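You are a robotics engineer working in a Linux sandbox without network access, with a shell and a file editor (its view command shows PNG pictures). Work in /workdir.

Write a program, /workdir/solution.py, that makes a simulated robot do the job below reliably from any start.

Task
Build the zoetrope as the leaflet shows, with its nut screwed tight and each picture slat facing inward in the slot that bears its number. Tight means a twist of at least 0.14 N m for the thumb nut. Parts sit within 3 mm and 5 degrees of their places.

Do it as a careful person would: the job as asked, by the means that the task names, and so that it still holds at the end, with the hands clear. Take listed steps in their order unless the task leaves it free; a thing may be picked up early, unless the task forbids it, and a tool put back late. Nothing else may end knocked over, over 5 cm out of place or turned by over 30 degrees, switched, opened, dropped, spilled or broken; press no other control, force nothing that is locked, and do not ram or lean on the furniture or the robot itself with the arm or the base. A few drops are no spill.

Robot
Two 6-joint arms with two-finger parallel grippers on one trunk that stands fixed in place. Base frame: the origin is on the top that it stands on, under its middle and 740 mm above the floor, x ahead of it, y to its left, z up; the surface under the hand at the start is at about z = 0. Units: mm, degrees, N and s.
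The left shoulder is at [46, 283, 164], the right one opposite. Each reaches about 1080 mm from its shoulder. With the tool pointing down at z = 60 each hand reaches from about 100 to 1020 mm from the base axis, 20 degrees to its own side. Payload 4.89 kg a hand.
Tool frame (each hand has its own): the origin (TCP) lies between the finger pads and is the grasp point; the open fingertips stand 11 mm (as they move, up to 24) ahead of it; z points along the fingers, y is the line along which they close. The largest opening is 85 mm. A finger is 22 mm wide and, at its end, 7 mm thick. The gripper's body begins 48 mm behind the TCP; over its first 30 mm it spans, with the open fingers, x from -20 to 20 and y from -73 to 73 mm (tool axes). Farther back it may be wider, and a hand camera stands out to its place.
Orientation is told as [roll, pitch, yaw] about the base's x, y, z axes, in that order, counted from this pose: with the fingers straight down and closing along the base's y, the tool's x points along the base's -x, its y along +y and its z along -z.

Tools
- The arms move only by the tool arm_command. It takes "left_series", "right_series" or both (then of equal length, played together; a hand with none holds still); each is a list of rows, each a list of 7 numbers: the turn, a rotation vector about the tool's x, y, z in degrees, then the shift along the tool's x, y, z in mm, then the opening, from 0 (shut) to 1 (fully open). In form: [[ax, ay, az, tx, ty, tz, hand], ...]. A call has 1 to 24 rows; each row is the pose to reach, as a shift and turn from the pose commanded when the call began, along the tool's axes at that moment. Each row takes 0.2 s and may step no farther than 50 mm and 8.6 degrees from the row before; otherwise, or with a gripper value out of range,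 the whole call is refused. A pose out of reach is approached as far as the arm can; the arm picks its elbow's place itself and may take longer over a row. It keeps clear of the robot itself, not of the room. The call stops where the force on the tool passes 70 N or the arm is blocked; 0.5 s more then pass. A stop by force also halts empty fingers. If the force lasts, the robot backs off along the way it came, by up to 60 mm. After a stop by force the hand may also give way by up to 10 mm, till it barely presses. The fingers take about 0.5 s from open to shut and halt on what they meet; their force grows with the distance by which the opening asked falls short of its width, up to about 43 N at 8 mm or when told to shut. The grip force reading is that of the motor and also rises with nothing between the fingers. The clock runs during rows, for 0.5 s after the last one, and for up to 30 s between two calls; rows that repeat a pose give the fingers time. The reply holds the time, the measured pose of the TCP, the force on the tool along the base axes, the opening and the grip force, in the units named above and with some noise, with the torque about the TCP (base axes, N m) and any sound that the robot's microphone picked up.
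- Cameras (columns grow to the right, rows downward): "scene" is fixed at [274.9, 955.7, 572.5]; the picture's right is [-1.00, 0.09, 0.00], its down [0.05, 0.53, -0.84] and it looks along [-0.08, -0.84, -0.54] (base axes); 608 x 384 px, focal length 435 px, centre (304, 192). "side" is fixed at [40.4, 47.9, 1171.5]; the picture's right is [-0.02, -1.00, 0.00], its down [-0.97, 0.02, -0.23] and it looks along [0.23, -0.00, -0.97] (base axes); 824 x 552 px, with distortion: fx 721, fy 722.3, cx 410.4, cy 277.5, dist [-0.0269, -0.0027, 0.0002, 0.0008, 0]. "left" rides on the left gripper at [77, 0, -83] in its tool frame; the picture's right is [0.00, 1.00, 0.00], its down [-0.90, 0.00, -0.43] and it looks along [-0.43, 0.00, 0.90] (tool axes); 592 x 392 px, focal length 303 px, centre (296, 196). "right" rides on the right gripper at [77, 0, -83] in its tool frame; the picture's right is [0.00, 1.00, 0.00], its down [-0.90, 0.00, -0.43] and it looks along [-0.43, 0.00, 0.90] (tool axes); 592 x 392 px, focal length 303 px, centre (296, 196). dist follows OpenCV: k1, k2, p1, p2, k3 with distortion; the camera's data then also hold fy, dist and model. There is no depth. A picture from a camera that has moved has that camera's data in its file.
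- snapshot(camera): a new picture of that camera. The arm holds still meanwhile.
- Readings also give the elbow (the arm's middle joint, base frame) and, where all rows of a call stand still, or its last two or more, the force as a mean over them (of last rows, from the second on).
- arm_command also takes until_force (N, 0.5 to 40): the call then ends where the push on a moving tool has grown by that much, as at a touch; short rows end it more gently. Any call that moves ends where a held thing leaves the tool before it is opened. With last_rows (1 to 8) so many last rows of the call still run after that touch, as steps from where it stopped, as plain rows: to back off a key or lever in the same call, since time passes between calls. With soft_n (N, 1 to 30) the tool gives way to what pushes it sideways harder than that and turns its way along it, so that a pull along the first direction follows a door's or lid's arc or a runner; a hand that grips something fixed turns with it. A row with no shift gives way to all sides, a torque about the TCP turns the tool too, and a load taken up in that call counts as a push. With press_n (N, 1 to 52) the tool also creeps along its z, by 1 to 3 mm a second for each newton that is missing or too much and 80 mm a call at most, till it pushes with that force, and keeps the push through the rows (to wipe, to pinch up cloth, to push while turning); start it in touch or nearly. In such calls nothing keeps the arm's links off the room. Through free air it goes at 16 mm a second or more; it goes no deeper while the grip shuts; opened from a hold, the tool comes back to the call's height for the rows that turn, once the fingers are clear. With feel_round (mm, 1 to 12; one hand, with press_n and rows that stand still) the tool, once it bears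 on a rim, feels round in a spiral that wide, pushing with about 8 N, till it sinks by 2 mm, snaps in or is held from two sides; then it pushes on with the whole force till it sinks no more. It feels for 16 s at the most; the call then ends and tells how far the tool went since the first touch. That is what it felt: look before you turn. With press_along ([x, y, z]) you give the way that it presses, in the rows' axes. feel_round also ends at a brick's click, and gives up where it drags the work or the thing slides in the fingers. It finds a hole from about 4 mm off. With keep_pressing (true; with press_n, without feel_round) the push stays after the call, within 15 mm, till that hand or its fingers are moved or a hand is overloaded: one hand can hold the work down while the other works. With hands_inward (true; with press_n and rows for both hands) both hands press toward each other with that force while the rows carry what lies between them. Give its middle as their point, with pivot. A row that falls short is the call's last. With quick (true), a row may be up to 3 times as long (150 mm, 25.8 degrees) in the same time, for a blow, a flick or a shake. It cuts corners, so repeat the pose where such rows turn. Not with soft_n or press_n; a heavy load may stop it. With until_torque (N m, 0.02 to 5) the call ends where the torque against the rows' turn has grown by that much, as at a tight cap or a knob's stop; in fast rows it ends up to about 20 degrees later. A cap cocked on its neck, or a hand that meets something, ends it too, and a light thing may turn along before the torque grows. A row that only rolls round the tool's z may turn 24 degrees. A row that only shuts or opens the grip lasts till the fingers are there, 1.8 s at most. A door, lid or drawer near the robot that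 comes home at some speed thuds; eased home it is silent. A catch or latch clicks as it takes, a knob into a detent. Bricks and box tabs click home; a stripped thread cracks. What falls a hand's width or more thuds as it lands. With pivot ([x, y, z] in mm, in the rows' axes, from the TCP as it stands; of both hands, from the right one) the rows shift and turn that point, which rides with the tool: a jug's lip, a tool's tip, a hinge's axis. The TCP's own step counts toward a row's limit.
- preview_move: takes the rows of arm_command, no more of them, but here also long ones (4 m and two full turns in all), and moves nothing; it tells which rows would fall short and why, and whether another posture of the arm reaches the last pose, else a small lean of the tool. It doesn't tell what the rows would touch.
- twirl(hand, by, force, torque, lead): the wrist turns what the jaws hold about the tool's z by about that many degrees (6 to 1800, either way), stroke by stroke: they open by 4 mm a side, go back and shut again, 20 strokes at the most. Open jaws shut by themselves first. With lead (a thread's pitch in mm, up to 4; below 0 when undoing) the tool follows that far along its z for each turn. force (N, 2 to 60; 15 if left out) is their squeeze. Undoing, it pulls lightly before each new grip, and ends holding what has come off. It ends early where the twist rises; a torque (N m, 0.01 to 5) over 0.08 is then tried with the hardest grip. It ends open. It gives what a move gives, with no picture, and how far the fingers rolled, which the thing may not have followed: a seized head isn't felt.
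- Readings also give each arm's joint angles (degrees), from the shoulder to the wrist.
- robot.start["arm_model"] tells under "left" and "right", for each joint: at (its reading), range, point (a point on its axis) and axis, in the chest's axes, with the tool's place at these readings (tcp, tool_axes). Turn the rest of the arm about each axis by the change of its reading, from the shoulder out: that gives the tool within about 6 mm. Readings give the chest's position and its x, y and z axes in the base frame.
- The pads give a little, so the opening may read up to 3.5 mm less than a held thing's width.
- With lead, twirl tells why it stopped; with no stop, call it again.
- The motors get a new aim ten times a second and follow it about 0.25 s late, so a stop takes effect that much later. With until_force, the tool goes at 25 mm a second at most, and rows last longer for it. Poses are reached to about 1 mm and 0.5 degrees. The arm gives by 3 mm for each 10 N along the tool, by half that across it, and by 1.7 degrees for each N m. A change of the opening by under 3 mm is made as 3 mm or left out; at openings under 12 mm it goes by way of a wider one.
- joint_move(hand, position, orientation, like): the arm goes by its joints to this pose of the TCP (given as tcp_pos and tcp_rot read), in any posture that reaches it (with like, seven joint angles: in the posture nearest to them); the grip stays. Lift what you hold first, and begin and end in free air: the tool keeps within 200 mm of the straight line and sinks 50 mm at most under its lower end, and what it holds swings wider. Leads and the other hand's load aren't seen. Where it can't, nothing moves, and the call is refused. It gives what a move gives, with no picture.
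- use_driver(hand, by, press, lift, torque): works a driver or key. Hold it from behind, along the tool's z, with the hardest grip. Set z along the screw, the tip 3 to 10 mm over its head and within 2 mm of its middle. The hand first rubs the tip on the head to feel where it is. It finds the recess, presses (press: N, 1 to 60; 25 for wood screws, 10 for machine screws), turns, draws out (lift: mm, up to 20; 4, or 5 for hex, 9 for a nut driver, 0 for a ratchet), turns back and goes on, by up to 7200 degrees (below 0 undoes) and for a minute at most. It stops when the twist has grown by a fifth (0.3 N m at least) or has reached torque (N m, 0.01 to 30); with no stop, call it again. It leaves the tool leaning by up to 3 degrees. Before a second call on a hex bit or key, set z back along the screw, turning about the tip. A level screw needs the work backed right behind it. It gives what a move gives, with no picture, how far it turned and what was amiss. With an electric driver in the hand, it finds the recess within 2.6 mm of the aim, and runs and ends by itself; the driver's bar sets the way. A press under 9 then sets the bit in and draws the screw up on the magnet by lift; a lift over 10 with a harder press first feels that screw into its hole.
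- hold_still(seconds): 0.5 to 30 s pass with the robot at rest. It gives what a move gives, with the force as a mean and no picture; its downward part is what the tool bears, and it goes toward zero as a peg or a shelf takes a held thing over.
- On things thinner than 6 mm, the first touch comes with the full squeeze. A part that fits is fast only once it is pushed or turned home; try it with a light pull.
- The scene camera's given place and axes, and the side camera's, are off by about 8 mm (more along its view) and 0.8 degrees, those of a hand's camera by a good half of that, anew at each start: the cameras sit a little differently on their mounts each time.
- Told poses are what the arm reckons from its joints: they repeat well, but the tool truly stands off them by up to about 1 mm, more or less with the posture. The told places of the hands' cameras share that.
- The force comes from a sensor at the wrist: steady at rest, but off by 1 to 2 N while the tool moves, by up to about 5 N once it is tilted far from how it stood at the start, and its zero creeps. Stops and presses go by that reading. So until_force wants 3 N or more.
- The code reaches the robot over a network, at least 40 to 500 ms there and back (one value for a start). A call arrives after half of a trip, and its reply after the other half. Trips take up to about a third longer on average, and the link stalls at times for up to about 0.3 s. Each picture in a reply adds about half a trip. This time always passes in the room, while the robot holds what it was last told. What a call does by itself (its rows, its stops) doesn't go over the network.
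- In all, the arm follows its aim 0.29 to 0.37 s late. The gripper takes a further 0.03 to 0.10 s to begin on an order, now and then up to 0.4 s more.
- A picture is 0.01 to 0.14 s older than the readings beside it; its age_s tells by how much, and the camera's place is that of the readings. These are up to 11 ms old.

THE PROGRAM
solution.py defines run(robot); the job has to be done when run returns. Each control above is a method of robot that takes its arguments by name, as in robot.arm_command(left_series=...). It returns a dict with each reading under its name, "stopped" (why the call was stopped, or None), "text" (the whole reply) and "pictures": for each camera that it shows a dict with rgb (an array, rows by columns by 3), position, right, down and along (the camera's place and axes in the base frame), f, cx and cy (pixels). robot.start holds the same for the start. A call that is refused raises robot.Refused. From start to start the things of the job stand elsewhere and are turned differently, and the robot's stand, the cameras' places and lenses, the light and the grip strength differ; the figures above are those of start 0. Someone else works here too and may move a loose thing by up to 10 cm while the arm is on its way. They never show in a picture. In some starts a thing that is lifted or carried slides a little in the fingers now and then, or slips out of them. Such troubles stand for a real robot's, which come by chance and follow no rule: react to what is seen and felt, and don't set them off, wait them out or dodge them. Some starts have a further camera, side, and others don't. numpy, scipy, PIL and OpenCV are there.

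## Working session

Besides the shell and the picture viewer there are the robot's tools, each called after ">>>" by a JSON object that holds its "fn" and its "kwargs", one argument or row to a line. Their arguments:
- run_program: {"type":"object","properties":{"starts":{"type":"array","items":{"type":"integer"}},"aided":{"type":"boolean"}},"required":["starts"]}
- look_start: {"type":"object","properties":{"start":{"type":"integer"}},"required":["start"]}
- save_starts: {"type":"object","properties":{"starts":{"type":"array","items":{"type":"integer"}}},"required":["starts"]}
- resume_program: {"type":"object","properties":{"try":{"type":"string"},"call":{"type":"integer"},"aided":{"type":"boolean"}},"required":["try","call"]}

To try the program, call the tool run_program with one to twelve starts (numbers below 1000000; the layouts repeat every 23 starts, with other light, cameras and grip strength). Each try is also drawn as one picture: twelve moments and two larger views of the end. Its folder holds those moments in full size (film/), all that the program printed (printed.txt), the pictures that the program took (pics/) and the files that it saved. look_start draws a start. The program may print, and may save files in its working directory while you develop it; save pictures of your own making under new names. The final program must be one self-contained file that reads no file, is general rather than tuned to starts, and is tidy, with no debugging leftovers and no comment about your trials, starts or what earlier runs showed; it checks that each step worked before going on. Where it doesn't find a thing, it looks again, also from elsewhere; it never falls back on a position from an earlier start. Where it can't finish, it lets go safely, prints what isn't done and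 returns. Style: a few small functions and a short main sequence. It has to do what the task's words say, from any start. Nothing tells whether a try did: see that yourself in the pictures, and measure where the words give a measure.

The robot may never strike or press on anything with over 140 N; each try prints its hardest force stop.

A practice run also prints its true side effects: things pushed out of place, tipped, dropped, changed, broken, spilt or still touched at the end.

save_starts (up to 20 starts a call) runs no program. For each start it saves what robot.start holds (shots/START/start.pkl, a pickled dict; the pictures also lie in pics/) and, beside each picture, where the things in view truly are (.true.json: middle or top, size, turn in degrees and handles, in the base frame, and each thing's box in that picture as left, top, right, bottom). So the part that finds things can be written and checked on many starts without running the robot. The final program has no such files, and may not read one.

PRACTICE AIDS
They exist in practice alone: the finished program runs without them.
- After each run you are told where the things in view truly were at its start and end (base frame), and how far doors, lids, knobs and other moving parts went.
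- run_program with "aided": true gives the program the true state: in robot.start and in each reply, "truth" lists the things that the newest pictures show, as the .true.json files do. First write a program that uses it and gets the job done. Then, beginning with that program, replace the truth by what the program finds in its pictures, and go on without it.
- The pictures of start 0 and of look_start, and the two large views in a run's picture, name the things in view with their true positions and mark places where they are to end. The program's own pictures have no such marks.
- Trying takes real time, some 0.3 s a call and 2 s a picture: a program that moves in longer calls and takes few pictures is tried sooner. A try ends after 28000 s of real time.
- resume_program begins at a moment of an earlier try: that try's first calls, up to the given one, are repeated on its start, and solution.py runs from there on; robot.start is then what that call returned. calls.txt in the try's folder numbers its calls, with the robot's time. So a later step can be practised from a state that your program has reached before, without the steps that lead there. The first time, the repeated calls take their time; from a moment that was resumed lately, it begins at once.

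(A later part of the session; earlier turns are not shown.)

```bash
cd /workdir; cat src/p6*.py
```

```text
# ---------------------------------------------------------------- getting to know the cameras and the parts

def above(height, yaw, aside=0):
    """Viewpoints over a thing: about that yaw first, then others."""
    return lambda thing: [np.r_[carry(frame(*thing[:2, 3], height, yaw + turn), np.array([0, aside, 0])), yaw + turn, 0, 0]
                          for turn in (0, 25, -25, 60, -60, 120, -120)]


def calibrate(bench, hand, name, height):
    """Finds how the hand's camera sits, by seeing one thing from all round and from two heights."""
    for _ in range(3):
        middle = hand.heading(bench.things[name] @ frame(z=height) @ DOWN)
        views, places = [], []
        for turn, lift, aside in ((-110, 0, 0), (0, 0, 0), (110, 0, 0), (55, 130, -110), (-55, 130, 110)):
            views.append(bench.inspect(hand, name, above(height + lift, middle + turn, aside)))
            places.append(bench.things[name])
        start = places[1].copy()
        start[:3, 3] = np.mean([place[:3, 3] for place in places[:3]], 0)
        found, support = fit(views, EDGES[name], start, ON_TABLE * [1, 1, 1, name == "drum", 1, 1], 20, tune=True)
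        each = [fit([view], EDGES[name], found, [5, 5, 0, 0, 0, 0])[0] for view in views]
        note("calibrate", hand.side, name, found, hand.mount, support, [apart(place, found) for place in each])
        if support > .6 and max(apart(place, found) for place in each) < 1.5:
            hand.calibrated = True
            return bench.put(name, found)
    raise Trouble(f"the {hand.side} camera's views of the {name} don't agree")


def read_rack(bench, hand):
    """The frame and band colour of each slat in the hand's rack."""
    name = f"{hand.side} rack"
    rack, yaw = bench.things[name], yaw_of(bench.things[name])
    views = [bench.look_from(hand, [np.r_[carry(rack, np.array([x, -hand.sign * y, 165])), yaw, 0, 0] for y in ys]).unscreened()
             for x, ys in ((-95, (25, 50, 0)), (5, (0, 10)))]
    rack = search(views[0], RACK_FRONT, rack, (30, 10), 2, (-3, -1.5, 0, 1.5, 3))[1]
    rack, support = fit(views, RACK_FRONT, rack, ON_TABLE)
    slats = [rack @ place for place in RACK_SLOTS]
    colours = [band_colour(views[k > 1], slat) for k, slat in enumerate(slats)]
    note("rack", rack, support)
    if support < .3 or any(colour is None for colour in colours):
        raise Trouble(f"the slats in the {name} can't be read")
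    bench.put(name, rack)
    return list(zip(slats, colours))


def survey(bench):
    bench.things.clear()
    for hand in bench.hands:
        hand.move(np.r_[hand.pose()[:2], 380, hand.pose()[3:]])
    for hand, names in ((bench.right, ("right rack", "hoop")), (bench.left, ("left rack", "drum", "foot", "collar", "nut"))):
        view = bench.look_from(hand, [np.r_[LOOKOUTS[hand.side][0], 0]])
        for name in names:
            if not bench.spot(view, name):
                bench.find(name, [hand] if "rack" in name else bench.hands)
        bench.things.update({n: bench.things[names[0]] @ place for n, place in enumerate(RACK_SLOTS, 4 - 3 * hand.sign)})
    slats = []
    for hand in bench.hands:
        calibrate(bench, hand, "foot", 150)
        slats += read_rack(bench, hand)
    costs = np.array([unlikeness(colour) for _, colour in slats])
    for k, index in zip(*linear_sum_assignment(costs)):
        if costs[k, index] > .6:
            raise Trouble("a slat's colour fits no number")
        bench.put(int(index) + 1, slats[k][0])
    bench.built.append("foot")


# ---------------------------------------------------------------- picking up

def grasps(name):
    """(cost, the tool's frame in the thing's) for the ways to take hold of it."""
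    def tool(z, pitch=0, back=0):
        return frame(z=z, pitch=pitch) @ frame(z=back) @ DOWN

    kind, turns = kind_of(name), range(0, 360, 15)
    if kind == "slat":
        return [(abs(pitch), frame(yaw=yaw) @ frame(z=72) @ tool(0, pitch, 15)) for yaw in (90, -90) for pitch in (0, 10, 20, -10, 30)]
    if kind == "drum":
        return [(abs(pitch - 30) / 2, frame(yaw=yaw) @ frame(pitch / 6) @ tool(z, pitch))
                for yaw in turns for pitch, z in ((15, 33), (25, 33), (35, 33), (45, 32))]
    if kind == "hoop":
        return [(0, frame(yaw=yaw) @ frame(88.5, yaw=side) @ tool(25.5)) for yaw in turns for side in (90, -90)]
    return [(3 * abs(pitch), frame(yaw=yaw) @ frame(pitch / 3.5) @ tool(27 if pitch else 24.5, pitch))
            for yaw in turns for pitch in (0, 15, -15, 30, -30)]


def plan_grasp(bench, name, hands, target=None):
    """The hand and the grasp for a thing; with a target, one that also serves to put it there."""
    thing, opening = bench.things[name], GRIPS[kind_of(name)].opening
    options = []
    for rank, hand in enumerate(hands):
        for cost, grasp in grasps(name):
            poses = [hand.pose_for(place @ grasp) for place in (thing, target) if place is not None]
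            options.append((cost + 40 * rank + hand.twist(poses[0]) / 15, hand, poses, grasp))

    def room(hand, poses, grasp):
        return bench.clearance(hand, [raised(pose, lift) for pose in poses for lift in (0, 15, 35, 60, 100)], opening, [name])

    hand, _, grasp = bench.choose(options, room, f"take the {kind_of(name)}")
    hand.gap = opening
    return hand, grasp


def viewpoints(hand, name, grasp):
    """From where to measure a thing that is about to be taken."""
    if kind_of(name) == "slat":
        return lambda slat: [hand.pose_for(slat @ frame(x, y, z) @ DOWN)
                             for x, z in ((-10, 145), (5, 160), (20, 190)) for y in (0, -35, 35, -70, 70)]
    return lambda thing: [raised(hand.pose_for(thing @ grasp), lift) for lift in (90, 120, 160, 200)]


def reach_for(bench, hand, name, pose):
    """Brings the open fingers down on both sides of a thing."""
    bench.travel(hand, raised(pose, 50))
    hand.move(raised(pose, 38 if kind_of(name) == "slat" else 26))
    if hand.feel(pose, 8) and hand.pose()[2] > pose[2] + 3:
        raise Trouble(f"the fingers met something on their way to the {kind_of(name)}")


def take(bench, name, hands=None, target=None):
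    """Picks a thing up, unless it is held already, and returns the hand that holds it."""
    if bench.holder(name):
        return bench.holder(name)
    kind = kind_of(name)
    for _ in range(3):
        planned = bench.things[name]
        hand, grasp = plan_grasp(bench, name, hands or bench.nearest_hands(name), target)
        bench.inspect(hand, name, viewpoints(hand, name, grasp))
        if apart(planned, bench.things[name]) < 8 and abs(wrap(yaw_of(planned) - yaw_of(bench.things[name]))) < 5:
            break
    else:
        raise Trouble(f"the {kind} doesn't stay in its place")
    reach_for(bench, hand, name, hand.pose_for(bench.things[name] @ grasp))
    hand.set_gap(0)
    note("closed", name, hand.read("finger_gap"), hand.read("grasp_force"))
    if not hand.holds(name):
        hand.release(GRIPS[kind].opening)
        raise Trouble(f"the fingers missed the {kind}")
    # The fingers centre the thing along their line; across it, it lies as it was found.
    hand.load, hand.grip = name, inv(grasp)
    hand.grip[[0, 2], 3] = (inv(hand.tool()) @ bench.things[name])[[0, 2], 3]
    note("pic", bench.look(hand) and "closed")
    hand.move(raised(hand.pose(), 55))
    note("pic", bench.look(hand) and "lifted")
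    return hand


def check_grip(hand, view):
    """Measures anew how the drum or the hoop lies in the fingers."""
    view = view.unscreened()
    freedom = [5, 5, 5, 5 * (hand.load == "drum"), 5, 5]
    found, support = fit([view], EDGES[hand.load], view.tool @ hand.grip, freedom, 14)
    note("grip", hand.load, hand.grip, "seen", inv(view.tool) @ found, support)
    if support > .35:
        hand.grip = inv(view.tool) @ found


# ---------------------------------------------------------------- putting in place

SPINDLE_TIP, COLLAR_SEAT, DRUM_SEAT, NUT_START, HOOP_SEAT, SLOT_DEPTH = 100, 50, 64, 98, 149, 14
ROUND_PROBES = [(0, 0)] + [(r * np.cos(a), r * np.sin(a)) for r, n in ((1.6, 6), (3.2, 10)) for a in np.arange(n) * 2 * np.pi / n]
SLOT_PROBES = [(0, 0), (1.5, 0), (-1.5, 0), (0, 0), (0, 2), (0, -2), (1.5, 2), (-1.5, 2), (1.5, -2), (-1.5, -2)]


def on_spindle(bench, height):
    return frame(*bench.things["foot"][:2, 3], height)


def bring(bench, hand, target, lift):
    """Carries a round part to a height over its place, turned as suits the arm; returns that turn."""
    turns = [frame(yaw=yaw) for yaw in range(0, 360, 15)]
    options = [(abs(pose[3] - hand.pose()[3]) / 10 + hand.twist(pose) / 20, hand, [pose], turn)
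               for turn in turns for pose in [hand.pose_for(target @ turn @ inv(hand.grip))]]
    _, (pose,), turn = bench.choose(
        options, lambda hand, poses, _: bench.clearance(hand, [poses[0], raised(poses[0], lift)], GRIPS[hand.load].opening, bench.built),
        f"put the {hand.load} on")
    bench.travel(hand, raised(pose, lift))
    return turn


def confirm(bench, hand, name):
    """Measures the foot or the drum from where the hand is, and has it searched for if it is gone; returns the picture."""
    view = bench.look(hand)
    if not bench.measure(view, name, 9):
        looker = bench.nearest_hands(name, ["nut"])[0]
        bench.inspect(looker, name, above(280, 0))
        raise Trouble(f"the {name} was not where it had been")
    return view


def lower(hand, target, rim, probes, force):
    """Lowers the load into its place; where it stands on the rim, that far up, tries beside it."""
    sunk = max(rim - 12, 7)  # a load that has slid in the fingers meets both rim and seat early
    for x, y in probes:
        pose = hand.pose_for(target @ frame(x, y) @ inv(hand.grip))
        hand.move(raised(pose, max(rim + 3, hand.pose()[2] - pose[2] - 5)))
        hand.feel(pose, force)
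        short = hand.pose()[2] - pose[2]
        if 5 < rim - short < sunk:
            hand.feel(raised(hand.pose(), -short), 3 * force)
            short = hand.pose()[2] - pose[2]
        note("lower", hand.load, (x, y), "short", short)
        if rim - short > sunk:
            return
        rim = max(rim, short)
        hand.move(raised(hand.pose(), rim - short + 4))
    raise Trouble(f"the {kind_of(hand.load)} won't go into its place")


def let_go(bench, hand, place, lift=45):
    name = hand.load
    hand.release(GRIPS[kind_of(name)].opening)
    bench.put(name, place)
    hand.move(raised(hand.pose(), lift))


def build_in(bench, hand, place, lift=45):
    name = hand.load
    try:
        let_go(bench, hand, place, lift)
    finally:
        bench.built.append(name)


def set_down(bench, hand):
    """Puts a slat back where it stood, and a round part on the table where there is room."""
    name = hand.load
    if kind_of(name) == "slat":
        place = bench.things[name]
        bench.travel(hand, raised(hand.pose_for(place @ inv(hand.grip)), 40))
        lower(hand, place, SLOT_DEPTH, SLOT_PROBES, 3)
    else:
        options = [(np.hypot(x - 300, y + 150 * (name == "nut")) / 10, hand, [hand.pose_for(place @ inv(hand.grip))], place)
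                   for x in range(160, 430, 20) for y in range(-460, 620, 20)
                   for place in [frame(x, y, 0, yaw_of(hand.tool() @ hand.grip) - hand.pose()[3])]]
        _, (pose,), place = bench.choose(
            options, lambda hand, poses, _: bench.clearance(hand, [poses[0], raised(poses[0], 50)], GRIPS[name].opening) - 10,
            f"put the {name} down")
        bench.travel(hand, raised(pose, 25))
        hand.feel(pose, 5)
    let_go(bench, hand, place)


# ---------------------------------------------------------------- the leaflet's steps

def thread_on(bench, hand, seat, turn):
    """Lowers the collar or the drum over the spindle until it rests on its seat, and lets go."""
    target = on_spindle(bench, seat) @ turn
    lower(hand, target, SPINDLE_TIP - seat, ROUND_PROBES, 5)
    if not hand.feel(raised(hand.pose(), -4), 5) and not hand.feel(raised(hand.pose(), -8), 5):
        raise Trouble(f"the {hand.load} finds no seat")
    return target


def mount_collar(bench):
    hand = take(bench, "collar", [bench.left, bench.right])
    turn = bring(bench, hand, on_spindle(bench, COLLAR_SEAT), 65)
    confirm(bench, hand, "foot")
    target = thread_on(bench, hand, COLLAR_SEAT, turn)
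    confirm(bench, hand, "foot")
    if apart(target, on_spindle(bench, COLLAR_SEAT)) > 4:
        raise Trouble("the collar is beside the spindle")
    build_in(bench, hand, on_spindle(bench, COLLAR_SEAT), 70)


def hold_nut(bench):
    """Gets the nut into the right hand, square to the fingers."""
    for _ in range(3):
        hand = take(bench, "nut", [hand for hand in (bench.right, bench.left) if not hand.load])
        if hand is bench.right and abs(hand.grip[2, 2]) > .995:
            return hand
        set_down(bench, hand)
    raise Trouble("the nut can't be taken squarely")


def mount_drum(bench):
    bench.inspect(bench.nearest_hands("drum", ["nut"])[0], "foot", above(150, 0))
    hand = take(bench, "drum", [bench.left])
    turn = bring(bench, hand, on_spindle(bench, DRUM_SEAT), 55)
    check_grip(hand, bench.look(hand))
    build_in(bench, hand, thread_on(bench, hand, DRUM_SEAT, turn), 70)


def start_nut(bench):
    """Sets the nut on the spindle's tip so that it has found the thread."""
    hand = hold_nut(bench)
    turn = bring(bench, hand, on_spindle(bench, NUT_START), 25)
    confirm(bench, hand, "drum")
    for x, y in ROUND_PROBES[:7]:
        pose = hand.pose_for(on_spindle(bench, NUT_START) @ turn @ frame(x, y) @ inv(hand.grip))
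        hand.move(raised(pose, 14))
        if not hand.feel(raised(pose, -6), 4):
            raise Trouble("the nut misses the spindle")
        felt = hand.stay(press_n=8, feel_round=3)
        note("nut felt", (x, y), hand.pose() - pose)
        if "two sides" in str(felt):
            hand.load = None
            bench.put("nut", hand.tool() @ hand.grip)
            return bench.built.append("nut")
        hand.move(raised(hand.pose(), 10))
        confirm(bench, hand, "drum")
    raise Trouble("the nut doesn't find the thread")


def tighten_nut(bench):
    hand = bench.right
    start = hand.pose_for(bench.things["nut"] @ inv(hand.grip))
    if hand.pose()[2] > start[2] + 5:
        hand.set_gap(GRIPS["nut"].opening)
        reach_for(bench, hand, "nut", start)
    for _ in range(7):
        stopped = hand.call("twirl", hand=hand.side, by=720, lead=1.25, force=20, torque=.2)
        note("twirl", hand.pose() - start, stopped)
        if "torque asked for" in str(stopped) and abs(hand.readings["fingers rolled"]) < 20:
            hand.set_gap(GRIPS["nut"].opening)
            return hand.move(raised(hand.pose(), 50))
    raise Trouble("the nut doesn't get tight")


def tune_cameras(bench):
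    for hand in bench.hands:
        calibrate(bench, hand, "drum", 180)


def set_slat(bench, number):
    hand = take(bench, number, target=bench.things["drum"] @ slot(number))
    bench.travel(hand, raised(hand.pose_for(bench.things["drum"] @ slot(number) @ inv(hand.grip)), SLOT_DEPTH + 25))
    confirm(bench, hand, "drum")
    target = bench.things["drum"] @ slot(number)
    lower(hand, target, SLOT_DEPTH, SLOT_PROBES, 3)
    build_in(bench, hand, target)


def overhead_views(bench, hand):
    """Two pictures straight down the drum's axis; the fingers hide another part in each."""
    views = []
    for turn in (-45, 45):
        eye = on_spindle(bench, 345)
        yaw = hand.heading(eye @ DOWN) + turn
        tools = [eye @ frame(yaw=yaw + more, pitch=25) @ DOWN @ frame(*-CAMERA[:3, 3]) for more in (0, 20, -20, 180)]
        views.append(bench.look_from(hand, [hand.pose_for(tool) for tool in tools]))
    return views


def slat_leans(bench, views):
    """Checks that each slat shows its picture in its own slot; tells by how many degrees each leans outward."""
    bench.measure(views[0], "drum", 9)
    views, leans = [view.unscreened() for view in views], {}
    for number in range(1, 13):
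        slat, edges = bench.things[number], slat_edges(number)
        below_hoop = edges[edges[:, 2] < 82]
        found, support = max((fit(views, below_hoop, slat @ frame(pitch=lean), [0, 2, 0, 0, 5, 0]) for lean in (-4, 0, 4)),
                             key=lambda result: result[1])
        note("slat", number, support)
        if support < .2:
            raise Trouble(f"slat {number} doesn't show in its slot")
        leans[number] = np.degrees((inv(slat) @ found)[0, 2])
    note("leans", list(leans.values()))
    return leans


def pinch(bench, number, aim):
    """Closes the fingers loosely on a slat's top, that far outward, so that it stands upright again."""
    hand, grasp = plan_grasp(bench, number, bench.nearest_hands("drum"))
    reach_for(bench, hand, number, hand.pose_for(bench.things[number] @ frame(aim, 0, 22) @ grasp))
    hand.set_gap(4.8)
    note("pinch", number, aim, hand.read("finger_gap"), (inv(bench.things[number] @ frame(aim, 0, 22)) @ hand.tool() @ inv(grasp))[0, 3])
    hand.set_gap(GRIPS["slat"].opening)
    hand.move(raised(hand.pose(), 30))


def straighten_slats(bench):
    """A slat can tip over in the play of its slot, and then stands in the hoop's way."""
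    aims = dict.fromkeys(range(1, 13), 0)
    for done in range(10):
        leans = slat_leans(bench, overhead_views(bench, bench.nearest_hands("drum")[0]))
        leaning = [number for number, lean in leans.items() if abs(lean) > 2.3]
        if max(leans.values()) < 2.3 and len(leaning) <= done // 2:
            return
        for number in leaning:
            aims[number] -= .5 * np.sign(leans[number])
            pinch(bench, number, aims[number])


def mount_hoop(bench):
    if bench.things["hoop"][2, 3] > DRUM_SEAT:
        take(bench, "hoop")
    straighten_slats(bench)
    hand = take(bench, "hoop")
    turn = bring(bench, hand, on_spindle(bench, HOOP_SEAT), 35)
    check_grip(hand, confirm(bench, hand, "drum"))
    grip, seat = hand.grip, on_spindle(bench, HOOP_SEAT) @ turn
    pose = hand.pose_for(seat @ inv(grip))
    hand.move(raised(pose, 22))
    hand.feel(pose, 3, step=1.2)
    check_grip(hand, bench.look(hand))
    note("hoop", hand.tool() @ hand.grip, seat)
    if apart(hand.tool() @ hand.grip, seat) > 4 or tilt_of(inv(grip) @ hand.grip) > 3:
        raise Trouble("the hoop doesn't go over the slats")
    let_go(bench, hand, seat)
    check_hoop(bench, overhead_views(bench, hand))


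def check_hoop(bench, views):
    views, seat = [view.unscreened() for view in views], on_spindle(bench, HOOP_SEAT)
    hoop, support = fit(views, EDGES["hoop"], seat, [5, 5, 0, 0, 0, 0])
    note("hoop seen", hoop, seat, support)
    if support < .5 or apart(hoop, seat) > 2.5:
        bench.put("hoop", fit(views, EDGES["hoop"], seat, [5, 5, 5, 0, 3, 3], 20)[0])
        raise Trouble("the hoop doesn't sit on the slats")


def nudge(bench, number):
    """Pushes a slat that leans inward under the hoop upright, with the shut fingertips."""
    def pose(hand, turn, x):
        tip = bench.things[number] @ frame(x, 0, 80, pitch=-25) @ DOWN
        return hand.pose_for(tip @ frame(11, 0, -finger_tip(0), turn))

    options = [(40 * rank + hand.twist(pose(hand, turn, -15)) / 15, hand, [pose(hand, turn, x) for x in (-15, -9, -1)])
               for rank, hand in enumerate(bench.nearest_hands("drum")) for turn in (0, 180)]
    hand, (inside, near, upright) = bench.choose(
        options, lambda hand, poses: bench.clearance(hand, [poses[0], raised(poses[0], 30)], 0), f"reach slat {number}")
    hand.gap = 0
    bench.travel(hand, raised(inside, 50))
    if hand.feel(inside, 5):
        raise Trouble(f"the fingers met something on their way to slat {number}")
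    hand.move(near)
    hand.move(upright, upright, upright, near, step=.8)
    hand.move(inside, raised(inside, 50))


def true_up(bench):
    """Under the hoop a slat can only lean inward."""
    for limit in (1.5, 1.5, 2, 2.5, 3):
        views = overhead_views(bench, bench.nearest_hands("drum")[0])
        leaning = [number for number, lean in slat_leans(bench, views).items() if lean < -limit]
        check_hoop(bench, views)
        if not leaning:
            return
        for number in leaning:
            nudge(bench, number)
    raise Trouble("a slat keeps leaning")
```

```bash
cd /workdir; cat src/p7*.py src/debug.py build.py ed.py resume.py
```

```text
# ---------------------------------------------------------------- the job

STEPS = [("finding the parts", survey), ("the collar", mount_collar),
         ("taking the nut before the drum overhangs it", hold_nut), ("the drum", mount_drum),
         ("starting the nut", start_nut), ("tightening the nut", tighten_nut), ("tuning the cameras", tune_cameras),
         *((f"slat {number}", partial(set_slat, number=number)) for number in (10, 11, 12, 1, 2, 3, 4, 5, 6, 7, 8, 9)),
         ("the hoop", mount_hoop), ("standing the slats upright", true_up)]


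def back_off(bench):
    for hand in bench.hands:
        if hand.pose()[2] < 220:
            hand.feel(raised(hand.pose(), 40), 20)


def attempt(bench, step, tries=5):
    """Runs a step, anew after each trouble; returns the last trouble if it never works."""
    reason = None
    for _ in range(tries):
        try:
            if reason:
                back_off(bench)
            step(bench)
            return None
        except (Trouble, bench.robot.Refused) as trouble:
            note("TROUBLE", trouble, print(trouble), [bench.look(hand) and 0 for hand in bench.hands])
            reason = trouble
    return reason


def clear_hands(bench):
    for hand in bench.hands:
        if hand.load:
            set_down(bench, hand)
    for hand in bench.hands:
        bench.park(hand)


def run(robot):
    bench = Bench(robot)
    for done, (what, step) in enumerate(STEPS):
        note("STEP", what)
        reason = attempt(bench, step)
        if reason:
            print(f"Stopped because {reason}. Not done:", ", ".join(what for what, _ in STEPS[done:]))
            break
    if attempt(bench, clear_hands):
        print("The hands could not be cleared.")


# ---- development only
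import pickle, traceback, time
LOGF = None; PICS = []; CLOCK = [0]; TRUTH = {}; STATES = {}
def _fmt(a):
    if isinstance(a, np.ndarray) and a.shape == (4, 4):
        return "<" + _fmt(np.r_[a[:3, 3], Rotation.from_matrix(a[:3, :3]).as_euler("ZYX", degrees=True)]) + ">"
    if isinstance(a, (np.ndarray, list, tuple)): return "[" + " ".join(_fmt(x) for x in a) + "]"
    if isinstance(a, (float, np.floating)): return f"{a:.2f}" if abs(a) < 10 else f"{a:.1f}"
    return str(a)
def note(*a):
    LOGF.write(f"{CLOCK[0]:.0f} #{CLOCK[1]} " + " ".join(_fmt(x) for x in a) + "\n"); LOGF.flush()
def _inhand(o, always):
    for h in BENCH[0].hands:
        if h.load and o.get("truth") and h.grip is not None:
            est = h.tool() @ h.grip; k = kind_of(h.load); mid = carry(est, np.array([0, 0, {"slat": 47.5, "drum": 13, "collar": 7, "hoop": 10, "nut": 8, "foot": 50}[k]]))
            ts = [t for t in o["truth"] if k in t["name"].split()]
            if ts:
                t = min(ts, key=lambda t: norm(t["centre"] - mid)); d = h.tool()[:3, :3].T @ (t["centre"] - mid)
                bad = norm(d) > 2 or abs(t["tilt"] - tilt_of(est)) > 1.6
                if bad or always: note("truth-in-hand" + ("!!" if bad else ""), h.load, d, "tilt", t["tilt"], tilt_of(est), "at", h.pose()[:3], "gap", h.read("finger_gap"))
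class Spy:
    def __init__(s, robot):
        s.robot = robot; s.start = robot.start; s.Refused = robot.Refused; s.state = dict(robot.start)
    def __getattr__(s, name):
        def call(**kw):
            o = getattr(s.robot, name)(**kw)
            CLOCK[1] += 1
            if "t" in o: CLOCK[0] = o["t"]
            if name == "snapshot":
                PICS.append(dict(call=CLOCK[1], side=kw["camera"], pic=o["pictures"][kw["camera"]], truth=o.get("truth"), tag="",
                                 state={k: v for k, v in s.state.items() if k not in ("pictures", "truth", "arm_model")},
                                 things=dict(BENCH[0].things), built=list(BENCH[0].built), hands={h.side: (h.mount.copy(), h.load, None if h.grip is None else h.grip.copy(), h.camera_bias) for h in BENCH[0].hands}))
                _inhand(o, True)
            elif name != "preview_move":
                s.state.update(o)
                if BENCH: BENCH[0].left.readings.update(o); _inhand(o, False)
                extra = [l for l in o["text"].split("\n") if l and not l.startswith(("left", "right", "chest", "t:")) and not (l.startswith("stopped") and "touch" in l)]
                if extra and not ("until_force" in kw and len(extra) == 1 and o["stopped"]): note("reply", name, extra)
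            elif "every row" not in o["text"]: note("preview", o["text"][:200].replace("\n", " "))
            return o
        return call
BENCH = []
_init = Bench.__init__
def _spy_init(self, robot):
    _init(self, robot); BENCH[:] = [self]
Bench.__init__ = _spy_init
_run = run
def run(robot):
    global LOGF
    LOGF = open("log.txt", "w"); CLOCK[:] = [0, 0]; t = time.process_time()
    try: _run(Spy(robot))
    except Exception: print(traceback.format_exc()[-900:])
    finally:
        note("END cpu", time.process_time() - t)
        for p in PICS: p["pic"] = dict(p["pic"], rgb=cv2.imencode(".png", p["pic"]["rgb"])[1])
        pickle.dump(PICS, open("pics.pkl", "wb"))
import sys,glob,ast
src=''.join(open(f).read() for f in sorted(glob.glob('/workdir/src/p[0-9]_*.py')))
if 'final' in sys.argv:
    drop=set()
    for n in ast.walk(ast.parse(src)):
        if isinstance(n,ast.Expr) and isinstance(n.value,ast.Call) and getattr(n.value.func,'id','')=='note': drop|=set(range(n.lineno,n.end_lineno+1))
    src=''.join(l for i,l in enumerate(src.splitlines(True),1) if i not in drop)
else:
    src+=open('/workdir/src/debug.py').read()
    for f in sys.argv[1:]: src+=open(f).read()
compile(src,'solution.py','exec');open('/workdir/solution.py','w').write(src);print(len(src.splitlines()),'lines')
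def sub(f,a,b,n=1):
    f='/workdir/src/'+[x for x in __import__('os').listdir('/workdir/src') if x.startswith(f)][0]
    s=open(f).read(); assert a in s,(f,a); open(f,'w').write(s.replace(a,b,n))
# python3 resume.py RUN SNAPSHOT_CALL experiment.py : solution.py that restores the bench as it was at that snapshot
import sys,pickle,glob,base64,subprocess
P={p['call']:p for p in pickle.load(open(glob.glob(f'/workdir/runs/{sys.argv[1]}/pics.pkl')[0],'rb'))}
p=P[int(sys.argv[2])]
st=dict(things={k:v.tolist() for k,v in p['things'].items()},built=p['built'],call=p['call'],
        hands={s:[x.tolist() if hasattr(x,'tolist') else x for x in h] for s,h in p['hands'].items()})
open('/tmp/res.py','w').write('''
STATE = %r
def restore(robot):
    o = robot.hold_still(seconds=.5)
    robot.start = dict(o, pictures={s: dict(position=np.zeros(3)) for s in ("left", "right")})
    b = Bench(robot); b.things.update({k: np.array(v) for k, v in STATE["things"].items()}); b.built = STATE["built"]
    for h in b.hands:
        m, h.load, g, bias = STATE["hands"][h.side][:4]
        h.mount, h.grip, h.camera_bias, h.calibrated = np.array(m), None if g is None else np.array(g), np.array(bias), True
        h.gap = 0 if h.load else h.read("finger_gap")
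    return b
def _run(robot): experiment(restore(robot), robot)
''' % st)
subprocess.run(['python3','build.py','/tmp/res.py',sys.argv[3]])
```

View /workdir/start0/pics/000_side.png

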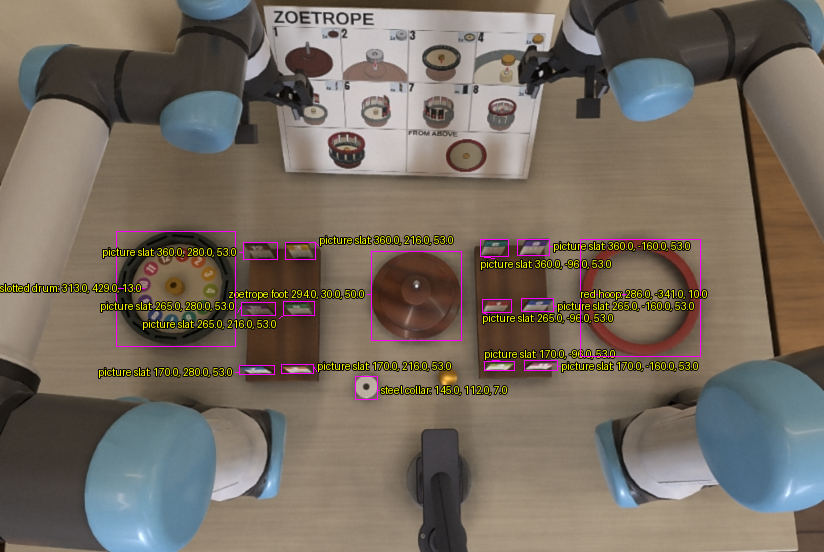

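```bash
cd /workdir; cat pv.py ob.py; ls runs | tail -15; ls shots | head -50; ls runs/023_start54; ls v | head -30
```

```text
from off import *
class PH:
    def __init__(s,side,p):
        s.side=side;s.mount,s.load,s.grip,s.camera_bias=p['hands'][side][:4];s.state=p['state'];s.calibrated=True;s.sign=1 if side=='left' else -1
    def read(s,k): return s.state[s.side+'_'+k]
def pics(run): 
    return {p['call']:p for p in pickle.load(open(glob.glob(f'/workdir/runs/{run}/pics.pkl')[0],'rb'))}
def pview(p,screens=()):
    pic=dict(p['pic'],rgb=cv2.imdecode(p['pic']['rgb'],1));v=View(PH(p['side'],p),pic,screens);v.rgb=pic['rgb'];v.p=p;v.things=p['things']
    v.truth={t['name'].split()[-1]:t for t in p.get('truth') or []};return v
if __name__=='__main__':
    P=pics(sys.argv[1]);cs=[int(c) for c in sys.argv[2:]] or list(P)
    ims=[]
    for c in cs:
        im=draw(pview(P[c]),[],1);cv2.putText(im,str(c),(5,20),0,.7,(0,255,255),2);ims.append(im)
    sheet(ims,min(len(ims),2 if len(ims)<5 else 3))
# offline bench from a saved snapshot
from pv import *
G=load_src('p1','p2','p3','p4','p5','p6');G['note']=lambda *a:None
globals().update({k:v for k,v in G.items() if not k.startswith('__')})
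class FR:
    def __init__(s,st): s.start=dict(st,pictures={h:dict(position=np.zeros(3)) for h in('left','right')})
    def preview_move(s,**k): return dict(text='every row is in reach')
def obench(p):
    b=Bench(FR(p['state']));b.things.update(p['things']);b.built=list(p.get('built',[]))
    for h in b.hands: h.mount,h.load,h.grip,h.camera_bias=p['hands'][h.side][:4];h.calibrated=True
    b.make_way=lambda h:None
    return b
020_start29
021_start29
022_start29
023_start32
023_start46
023_start47
023_start48
023_start49
023_start50
023_start51
023_start52
023_start53
023_start54
023_start56
023_start57
0
1
10
11
2
3
4
5
6
7
8
9
calls.txt
film
film.png
log.txt
pics
pics.pkl
printed.txt
solution.py
M.pkl
P0.pkl
a.png
b.png
leaf.png
scene.png
side.png
```

```bash
cd /workdir; grep -E "calibrate|STEP|lower|TROUBLE" runs/023_start54/log.txt | cut -c1-190 | head -120
```

```text
0 #0 STEP finding the parts
37 #26 calibrate left foot <[354.0 139.5 0.00 0.00 0.00 0.00]> <[2.05 0.94 4.26 -0.14 0.02 0.21]> 0.87 [0.06 0.03 0.07 0.12 0.21]
68 #48 calibrate right foot <[351.6 139.4 0.00 0.00 0.00 0.00]> <[-0.95 -1.99 -11.4 -0.44 -0.15 -0.24]> 0.85 [0.09 0.23 0.11 0.24 0.22]
75 #54 STEP the collar
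100 #72 lower collar [0 0] short 0.10
105 #76 STEP taking the nut before the drum overhangs it
121 #88 STEP the drum
154 #112 lower drum [0 0] short 0.50
158 #115 STEP starting the nut
177 #122 STEP tightening the nut
352 #128 STEP tuning the cameras
379 #145 calibrate left drum <[353.7 138.5 64.0 -15.4 0.00 0.00]> <[1.98 1.09 4.05 -0.07 0.01 0.24]> 0.99 [0.03 0.06 0.08 0.18 0.16]
404 #161 calibrate right drum <[351.5 138.6 64.0 -15.2 0.00 0.00]> <[-0.51 -2.66 -11.3 -0.47 -0.20 -0.35]> 0.94 [0.11 0.07 0.06 0.28 0.30]
404 #161 STEP slat 10
430 #177 lower 10 [0 0] short 0.20
433 #179 STEP slat 11
458 #195 lower 11 [0 0] short 12.9
462 #198 lower 11 [1.50 0] short -0.39
465 #200 STEP slat 12
492 #217 lower 12 [0 0] short 0.50
494 #219 STEP slat 1
521 #235 lower 1 [0 0] short 12.5
524 #238 lower 1 [1.50 0] short -0.09
527 #240 STEP slat 2
553 #256 lower 2 [0 0] short 0.70
556 #258 STEP slat 3
581 #273 lower 3 [0 0] short 0.40
584 #275 STEP slat 4
614 #292 lower 4 [0 0] short 4.71
617 #294 STEP slat 5
646 #311 lower 5 [0 0] short 0.41
649 #313 STEP slat 6
678 #330 lower 6 [0 0] short 12.3
681 #333 lower 6 [1.50 0] short 12.5
685 #336 lower 6 [-1.50 0] short 0.00
688 #338 STEP slat 7
719 #358 lower 7 [0 0] short 9.51
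722 #361 lower 7 [1.50 0] short -0.39
725 #363 STEP slat 8
754 #380 lower 8 [0 0] short 13.5
757 #383 lower 8 [1.50 0] short 12.1
761 #386 lower 8 [-1.50 0] short 12.1
764 #389 lower 8 [0 0] short 11.7
768 #392 lower 8 [0 2] short 11.7
771 #395 lower 8 [0 -2] short 12.0
775 #398 lower 8 [1.50 2] short 12.3
778 #401 lower 8 [-1.50 2] short 11.5
782 #404 lower 8 [1.50 -2] short 12.8
786 #407 lower 8 [-1.50 -2] short 10.3
787 #410 TROUBLE the slat won't go into its place None [0 0]
796 #415 lower 8 [0 0] short 11.5
799 #418 lower 8 [1.50 0] short 12.8
803 #421 lower 8 [-1.50 0] short 12.7
806 #424 lower 8 [0 0] short 11.5
810 #427 lower 8 [0 2] short 11.1
813 #430 lower 8 [0 -2] short 10.8
817 #433 lower 8 [1.50 2] short 12.7
820 #436 lower 8 [-1.50 2] short 12.9
824 #439 lower 8 [1.50 -2] short 12.8
827 #442 lower 8 [-1.50 -2] short 13.0
828 #445 TROUBLE the slat won't go into its place None [0 0]
837 #450 lower 8 [0 0] short 10.5
841 #453 lower 8 [1.50 0] short 10.3
844 #456 lower 8 [-1.50 0] short 10.2
848 #459 lower 8 [0 0] short 10.0
852 #462 lower 8 [0 2] short 9.81
855 #465 lower 8 [0 -2] short 9.01
859 #468 lower 8 [1.50 2] short 9.11
862 #471 lower 8 [-1.50 2] short 12.7
866 #474 lower 8 [1.50 -2] short 12.7
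869 #477 lower 8 [-1.50 -2] short 12.9
870 #480 TROUBLE the slat won't go into its place None [0 0]
880 #485 lower 8 [0 0] short 9.51
883 #488 lower 8 [1.50 0] short 12.8
887 #491 lower 8 [-1.50 0] short 12.8
890 #494 lower 8 [0 0] short 12.7
894 #497 lower 8 [0 2] short 9.51
899 #501 lower 8 [0 -2] short 7.61
902 #504 lower 8 [1.50 2] short 12.4
908 #508 lower 8 [-1.50 2] short 6.91
910 #510 STEP slat 9
939 #527 lower 9 [0 0] short 12.5
943 #530 lower 9 [1.50 0] short 12.6
946 #533 lower 9 [-1.50 0] short 10.7
950 #536 lower 9 [0 0] short 0.41
953 #538 STEP the hoop
968 #548 TROUBLE slat 8 doesn't show in its slot None [0 0]
977 #556 TROUBLE slat 8 doesn't show in its slot None [0 0]
986 #564 TROUBLE slat 8 doesn't show in its slot None [0 0]
995 #572 TROUBLE slat 8 doesn't show in its slot None [0 0]
1003 #580 TROUBLE slat 8 doesn't show in its slot None [0 0]
```

```bash
cd /workdir; for r in runs/023_start*; do echo $r; grep -E "calibrate" $r/log.txt | cut -d' ' -f4-17 | cut -c1-150; done
```

```text
runs/023_start32
left foot <[306.2 36.1 0.00 0.00 0.00 0.00]> <[1.28 1.60 15.4 -0.07 -0.05 0.15]>
right foot <[305.7 36.0 0.00 0.00 0.00 0.00]> <[1.21 -1.61 4.67 0.24 0.09 0.51]>
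left drum <[305.5 35.1 64.0 -14.7 0.00 0.00]> <[2.12 1.30 15.2 -0.23 -0.16 0.10]>
right drum <[305.1 35.1 64.0 -14.8 0.00 0.00]> <[1.55 -1.53 3.91 0.21 0.09 0.46]>
runs/023_start46
left foot <[294.7 30.0 0.00 0.00 0.00 0.00]> <[3.62 1.48 11.7 -0.22 0.53 0.09]>
right foot <[294.9 30.1 0.00 0.00 0.00 0.00]> <[6.33 1.19 2.95 -0.35 0.10 -0.14]>
left drum <[293.7 29.3 64.0 -15.0 0.00 0.00]> <[3.47 1.52 12.0 -0.23 0.54 0.12]>
right drum <[294.3 29.5 64.0 -15.2 0.00 0.00]> <[6.41 0.33 2.74 -0.37 0.11 -0.30]>
runs/023_start47
left foot <[293.0 63.3 0.00 0.00 0.00 0.00]> <[3.14 2.60 -5.31 -0.14 0.06 0.28]>
right foot <[293.5 63.2 0.00 0.00 0.00 0.00]> <[0.68 -3.51 -5.16 0.30 -0.18 -0.72]>
left drum <[293.2 59.9 64.0 -29.9 0.00 0.00]> <[3.32 2.39 -5.60 -0.12 0.05 0.23]>
right drum <[293.6 59.8 64.0 -30.1 0.00 0.00]> <[0.64 -3.70 -5.30 0.29 -0.16 -0.78]>
runs/023_start48
left foot <[357.8 108.8 0.00 0.00 0.00 0.00]> <[0.21 -0.26 -2.06 -0.08 -0.12 -0.07]>
right foot <[358.0 108.8 0.00 0.00 0.00 0.00]> <[-2.82 -0.36 -4.82 0.24 0.34 0.11]>
left drum <[357.2 108.5 64.0 -15.2 0.00 0.00]> <[0.60 -0.62 -2.04 -0.08 -0.22 -0.11]>
right drum <[357.6 108.5 64.0 -15.2 0.00 0.00]> <[-2.59 -0.15 -4.64 0.12 0.33 0.18]>
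runs/023_start49
left foot <[321.7 112.6 0.00 0.00 0.00 0.00]> <[1.86 -2.08 5.43 0.09 0.04 0.24]>
right foot <[321.7 112.1 0.00 0.00 0.00 0.00]> <[-2.10 0.93 -8.14 -0.50 -0.16 -0.27]>
left drum <[321.4 112.0 64.0 -0.10 0.00 0.00]> <[2.26 -2.64 5.72 0.13 -0.05 0.16]>
right drum <[321.6 111.6 64.0 -0.01 0.00 0.00]> <[-2.11 0.98 -8.35 -0.56 -0.14 -0.27]>
runs/023_start50
left foot <[341.7 132.1 0.00 0.00 0.00 0.00]> <[0.04 5.94 7.83 -0.27 -0.06 -0.06]>
right foot <[341.0 131.5 0.00 0.00 0.00 0.00]> <[0.36 -1.53 5.90 -0.04 -0.22 0.01]>
left drum <[341.3 131.8 64.0 -15.4 0.00 0.00]> <[0.21 5.17 7.66 -0.29 -0.09 -0.20]>
right drum <[340.8 131.5 64.0 -15.4 0.00 0.00]> <[0.21 -1.17 5.71 -0.12 -0.19 0.06]>
runs/023_start51
left foot <[331.4 78.4 0.00 0.00 0.00 0.00]> <[-5.39 -0.56 2.81 -0.26 -0.16 0.55]>
right foot <[331.0 78.4 0.00 0.00 0.00 0.00]> <[0.68 -0.98 7.64 -0.44 -0.43 -0.68]>
left drum <[331.4 77.9 64.0 0.03 0.00 0.00]> <[-5.44 -1.26 2.93 -0.26 -0.16 0.41]>
right drum <[331.0 77.8 64.0 0.20 0.00 0.00]> <[0.49 -1.06 7.50 -0.72 -0.35 -0.71]>
runs/023_start52
left foot <[295.3 66.1 0.00 0.00 0.00 0.00]> <[-1.72 1.70 -3.95 0.14 0.07 0.16]>
right foot <[296.7 65.5 0.00 0.00 0.00 0.00]> <[-0.74 -5.84 3.11 0.49 -0.05 0.09]>
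left drum <[295.0 65.8 64.0 -0.05 0.00 0.00]> <[-1.69 0.99 -3.90 0.17 0.07 0.08]>
right drum <[296.3 65.2 64.0 -0.12 0.00 0.00]> <[-0.80 -5.34 2.86 0.45 -0.03 0.21]>
runs/023_start53
left foot <[336.3 130.2 0.00 0.00 0.00 0.00]> <[-0.04 -0.85 -4.15 0.10 0.48 0.67]>
right foot <[335.9 129.6 0.00 0.00 0.00 0.00]> <[-1.48 1.54 7.46 0.20 -0.12 0.30]>
left drum <[335.8 129.7 64.0 -0.14 0.00 0.00]> <[-0.16 -1.01 -4.18 0.13 0.49 0.64]>
right drum <[335.5 129.1 64.0 -0.10 0.00 0.00]> <[-0.95 1.50 7.50 0.08 -0.20 0.30]>
runs/023_start54
left foot <[354.0 139.5 0.00 0.00 0.00 0.00]> <[2.05 0.94 4.26 -0.14 0.02 0.21]>
right foot <[351.6 139.4 0.00 0.00 0.00 0.00]> <[-0.95 -1.99 -11.4 -0.44 -0.15 -0.24]>
left drum <[353.7 138.5 64.0 -15.4 0.00 0.00]> <[1.98 1.09 4.05 -0.07 0.01 0.24]>
right drum <[351.5 138.6 64.0 -15.2 0.00 0.00]> <[-0.51 -2.66 -11.3 -0.47 -0.20 -0.35]>
runs/023_start56
left foot <[338.2 118.7 0.00 0.00 0.00 0.00]> <[-0.96 -0.93 0.06 -0.32 0.12 -0.30]>
right foot <[338.6 120.3 0.00 0.00 0.00 0.00]> <[1.79 -1.27 8.26 0.01 -0.43 -0.38]>
left drum <[337.3 117.9 64.0 0.33 0.00 0.00]> <[-1.08 -1.31 0.30 -0.43 0.12 -0.36]>
right drum <[337.9 119.4 64.0 0.33 0.00 0.00]> <[1.78 -0.73 8.20 -0.20 -0.40 -0.29]>
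runs/023_start57
left foot <[361.6 126.5 0.00 0.00 0.00 0.00]> <[-0.37 -4.42 -4.84 -0.18 0.09 0.23]>
right foot <[361.3 126.4 0.00 0.00 0.00 0.00]> <[-4.32 -7.96 4.63 -0.40 0.32 -0.64]>
left drum <[361.5 126.1 64.0 14.7 0.00 0.00]> <[0.31 -4.86 -5.01 -0.13 -0.06 0.17]>
right drum <[361.4 126.1 64.0 14.8 0.00 0.00]> <[-4.18 -8.31 4.89 -0.46 0.32 -0.71]>
```

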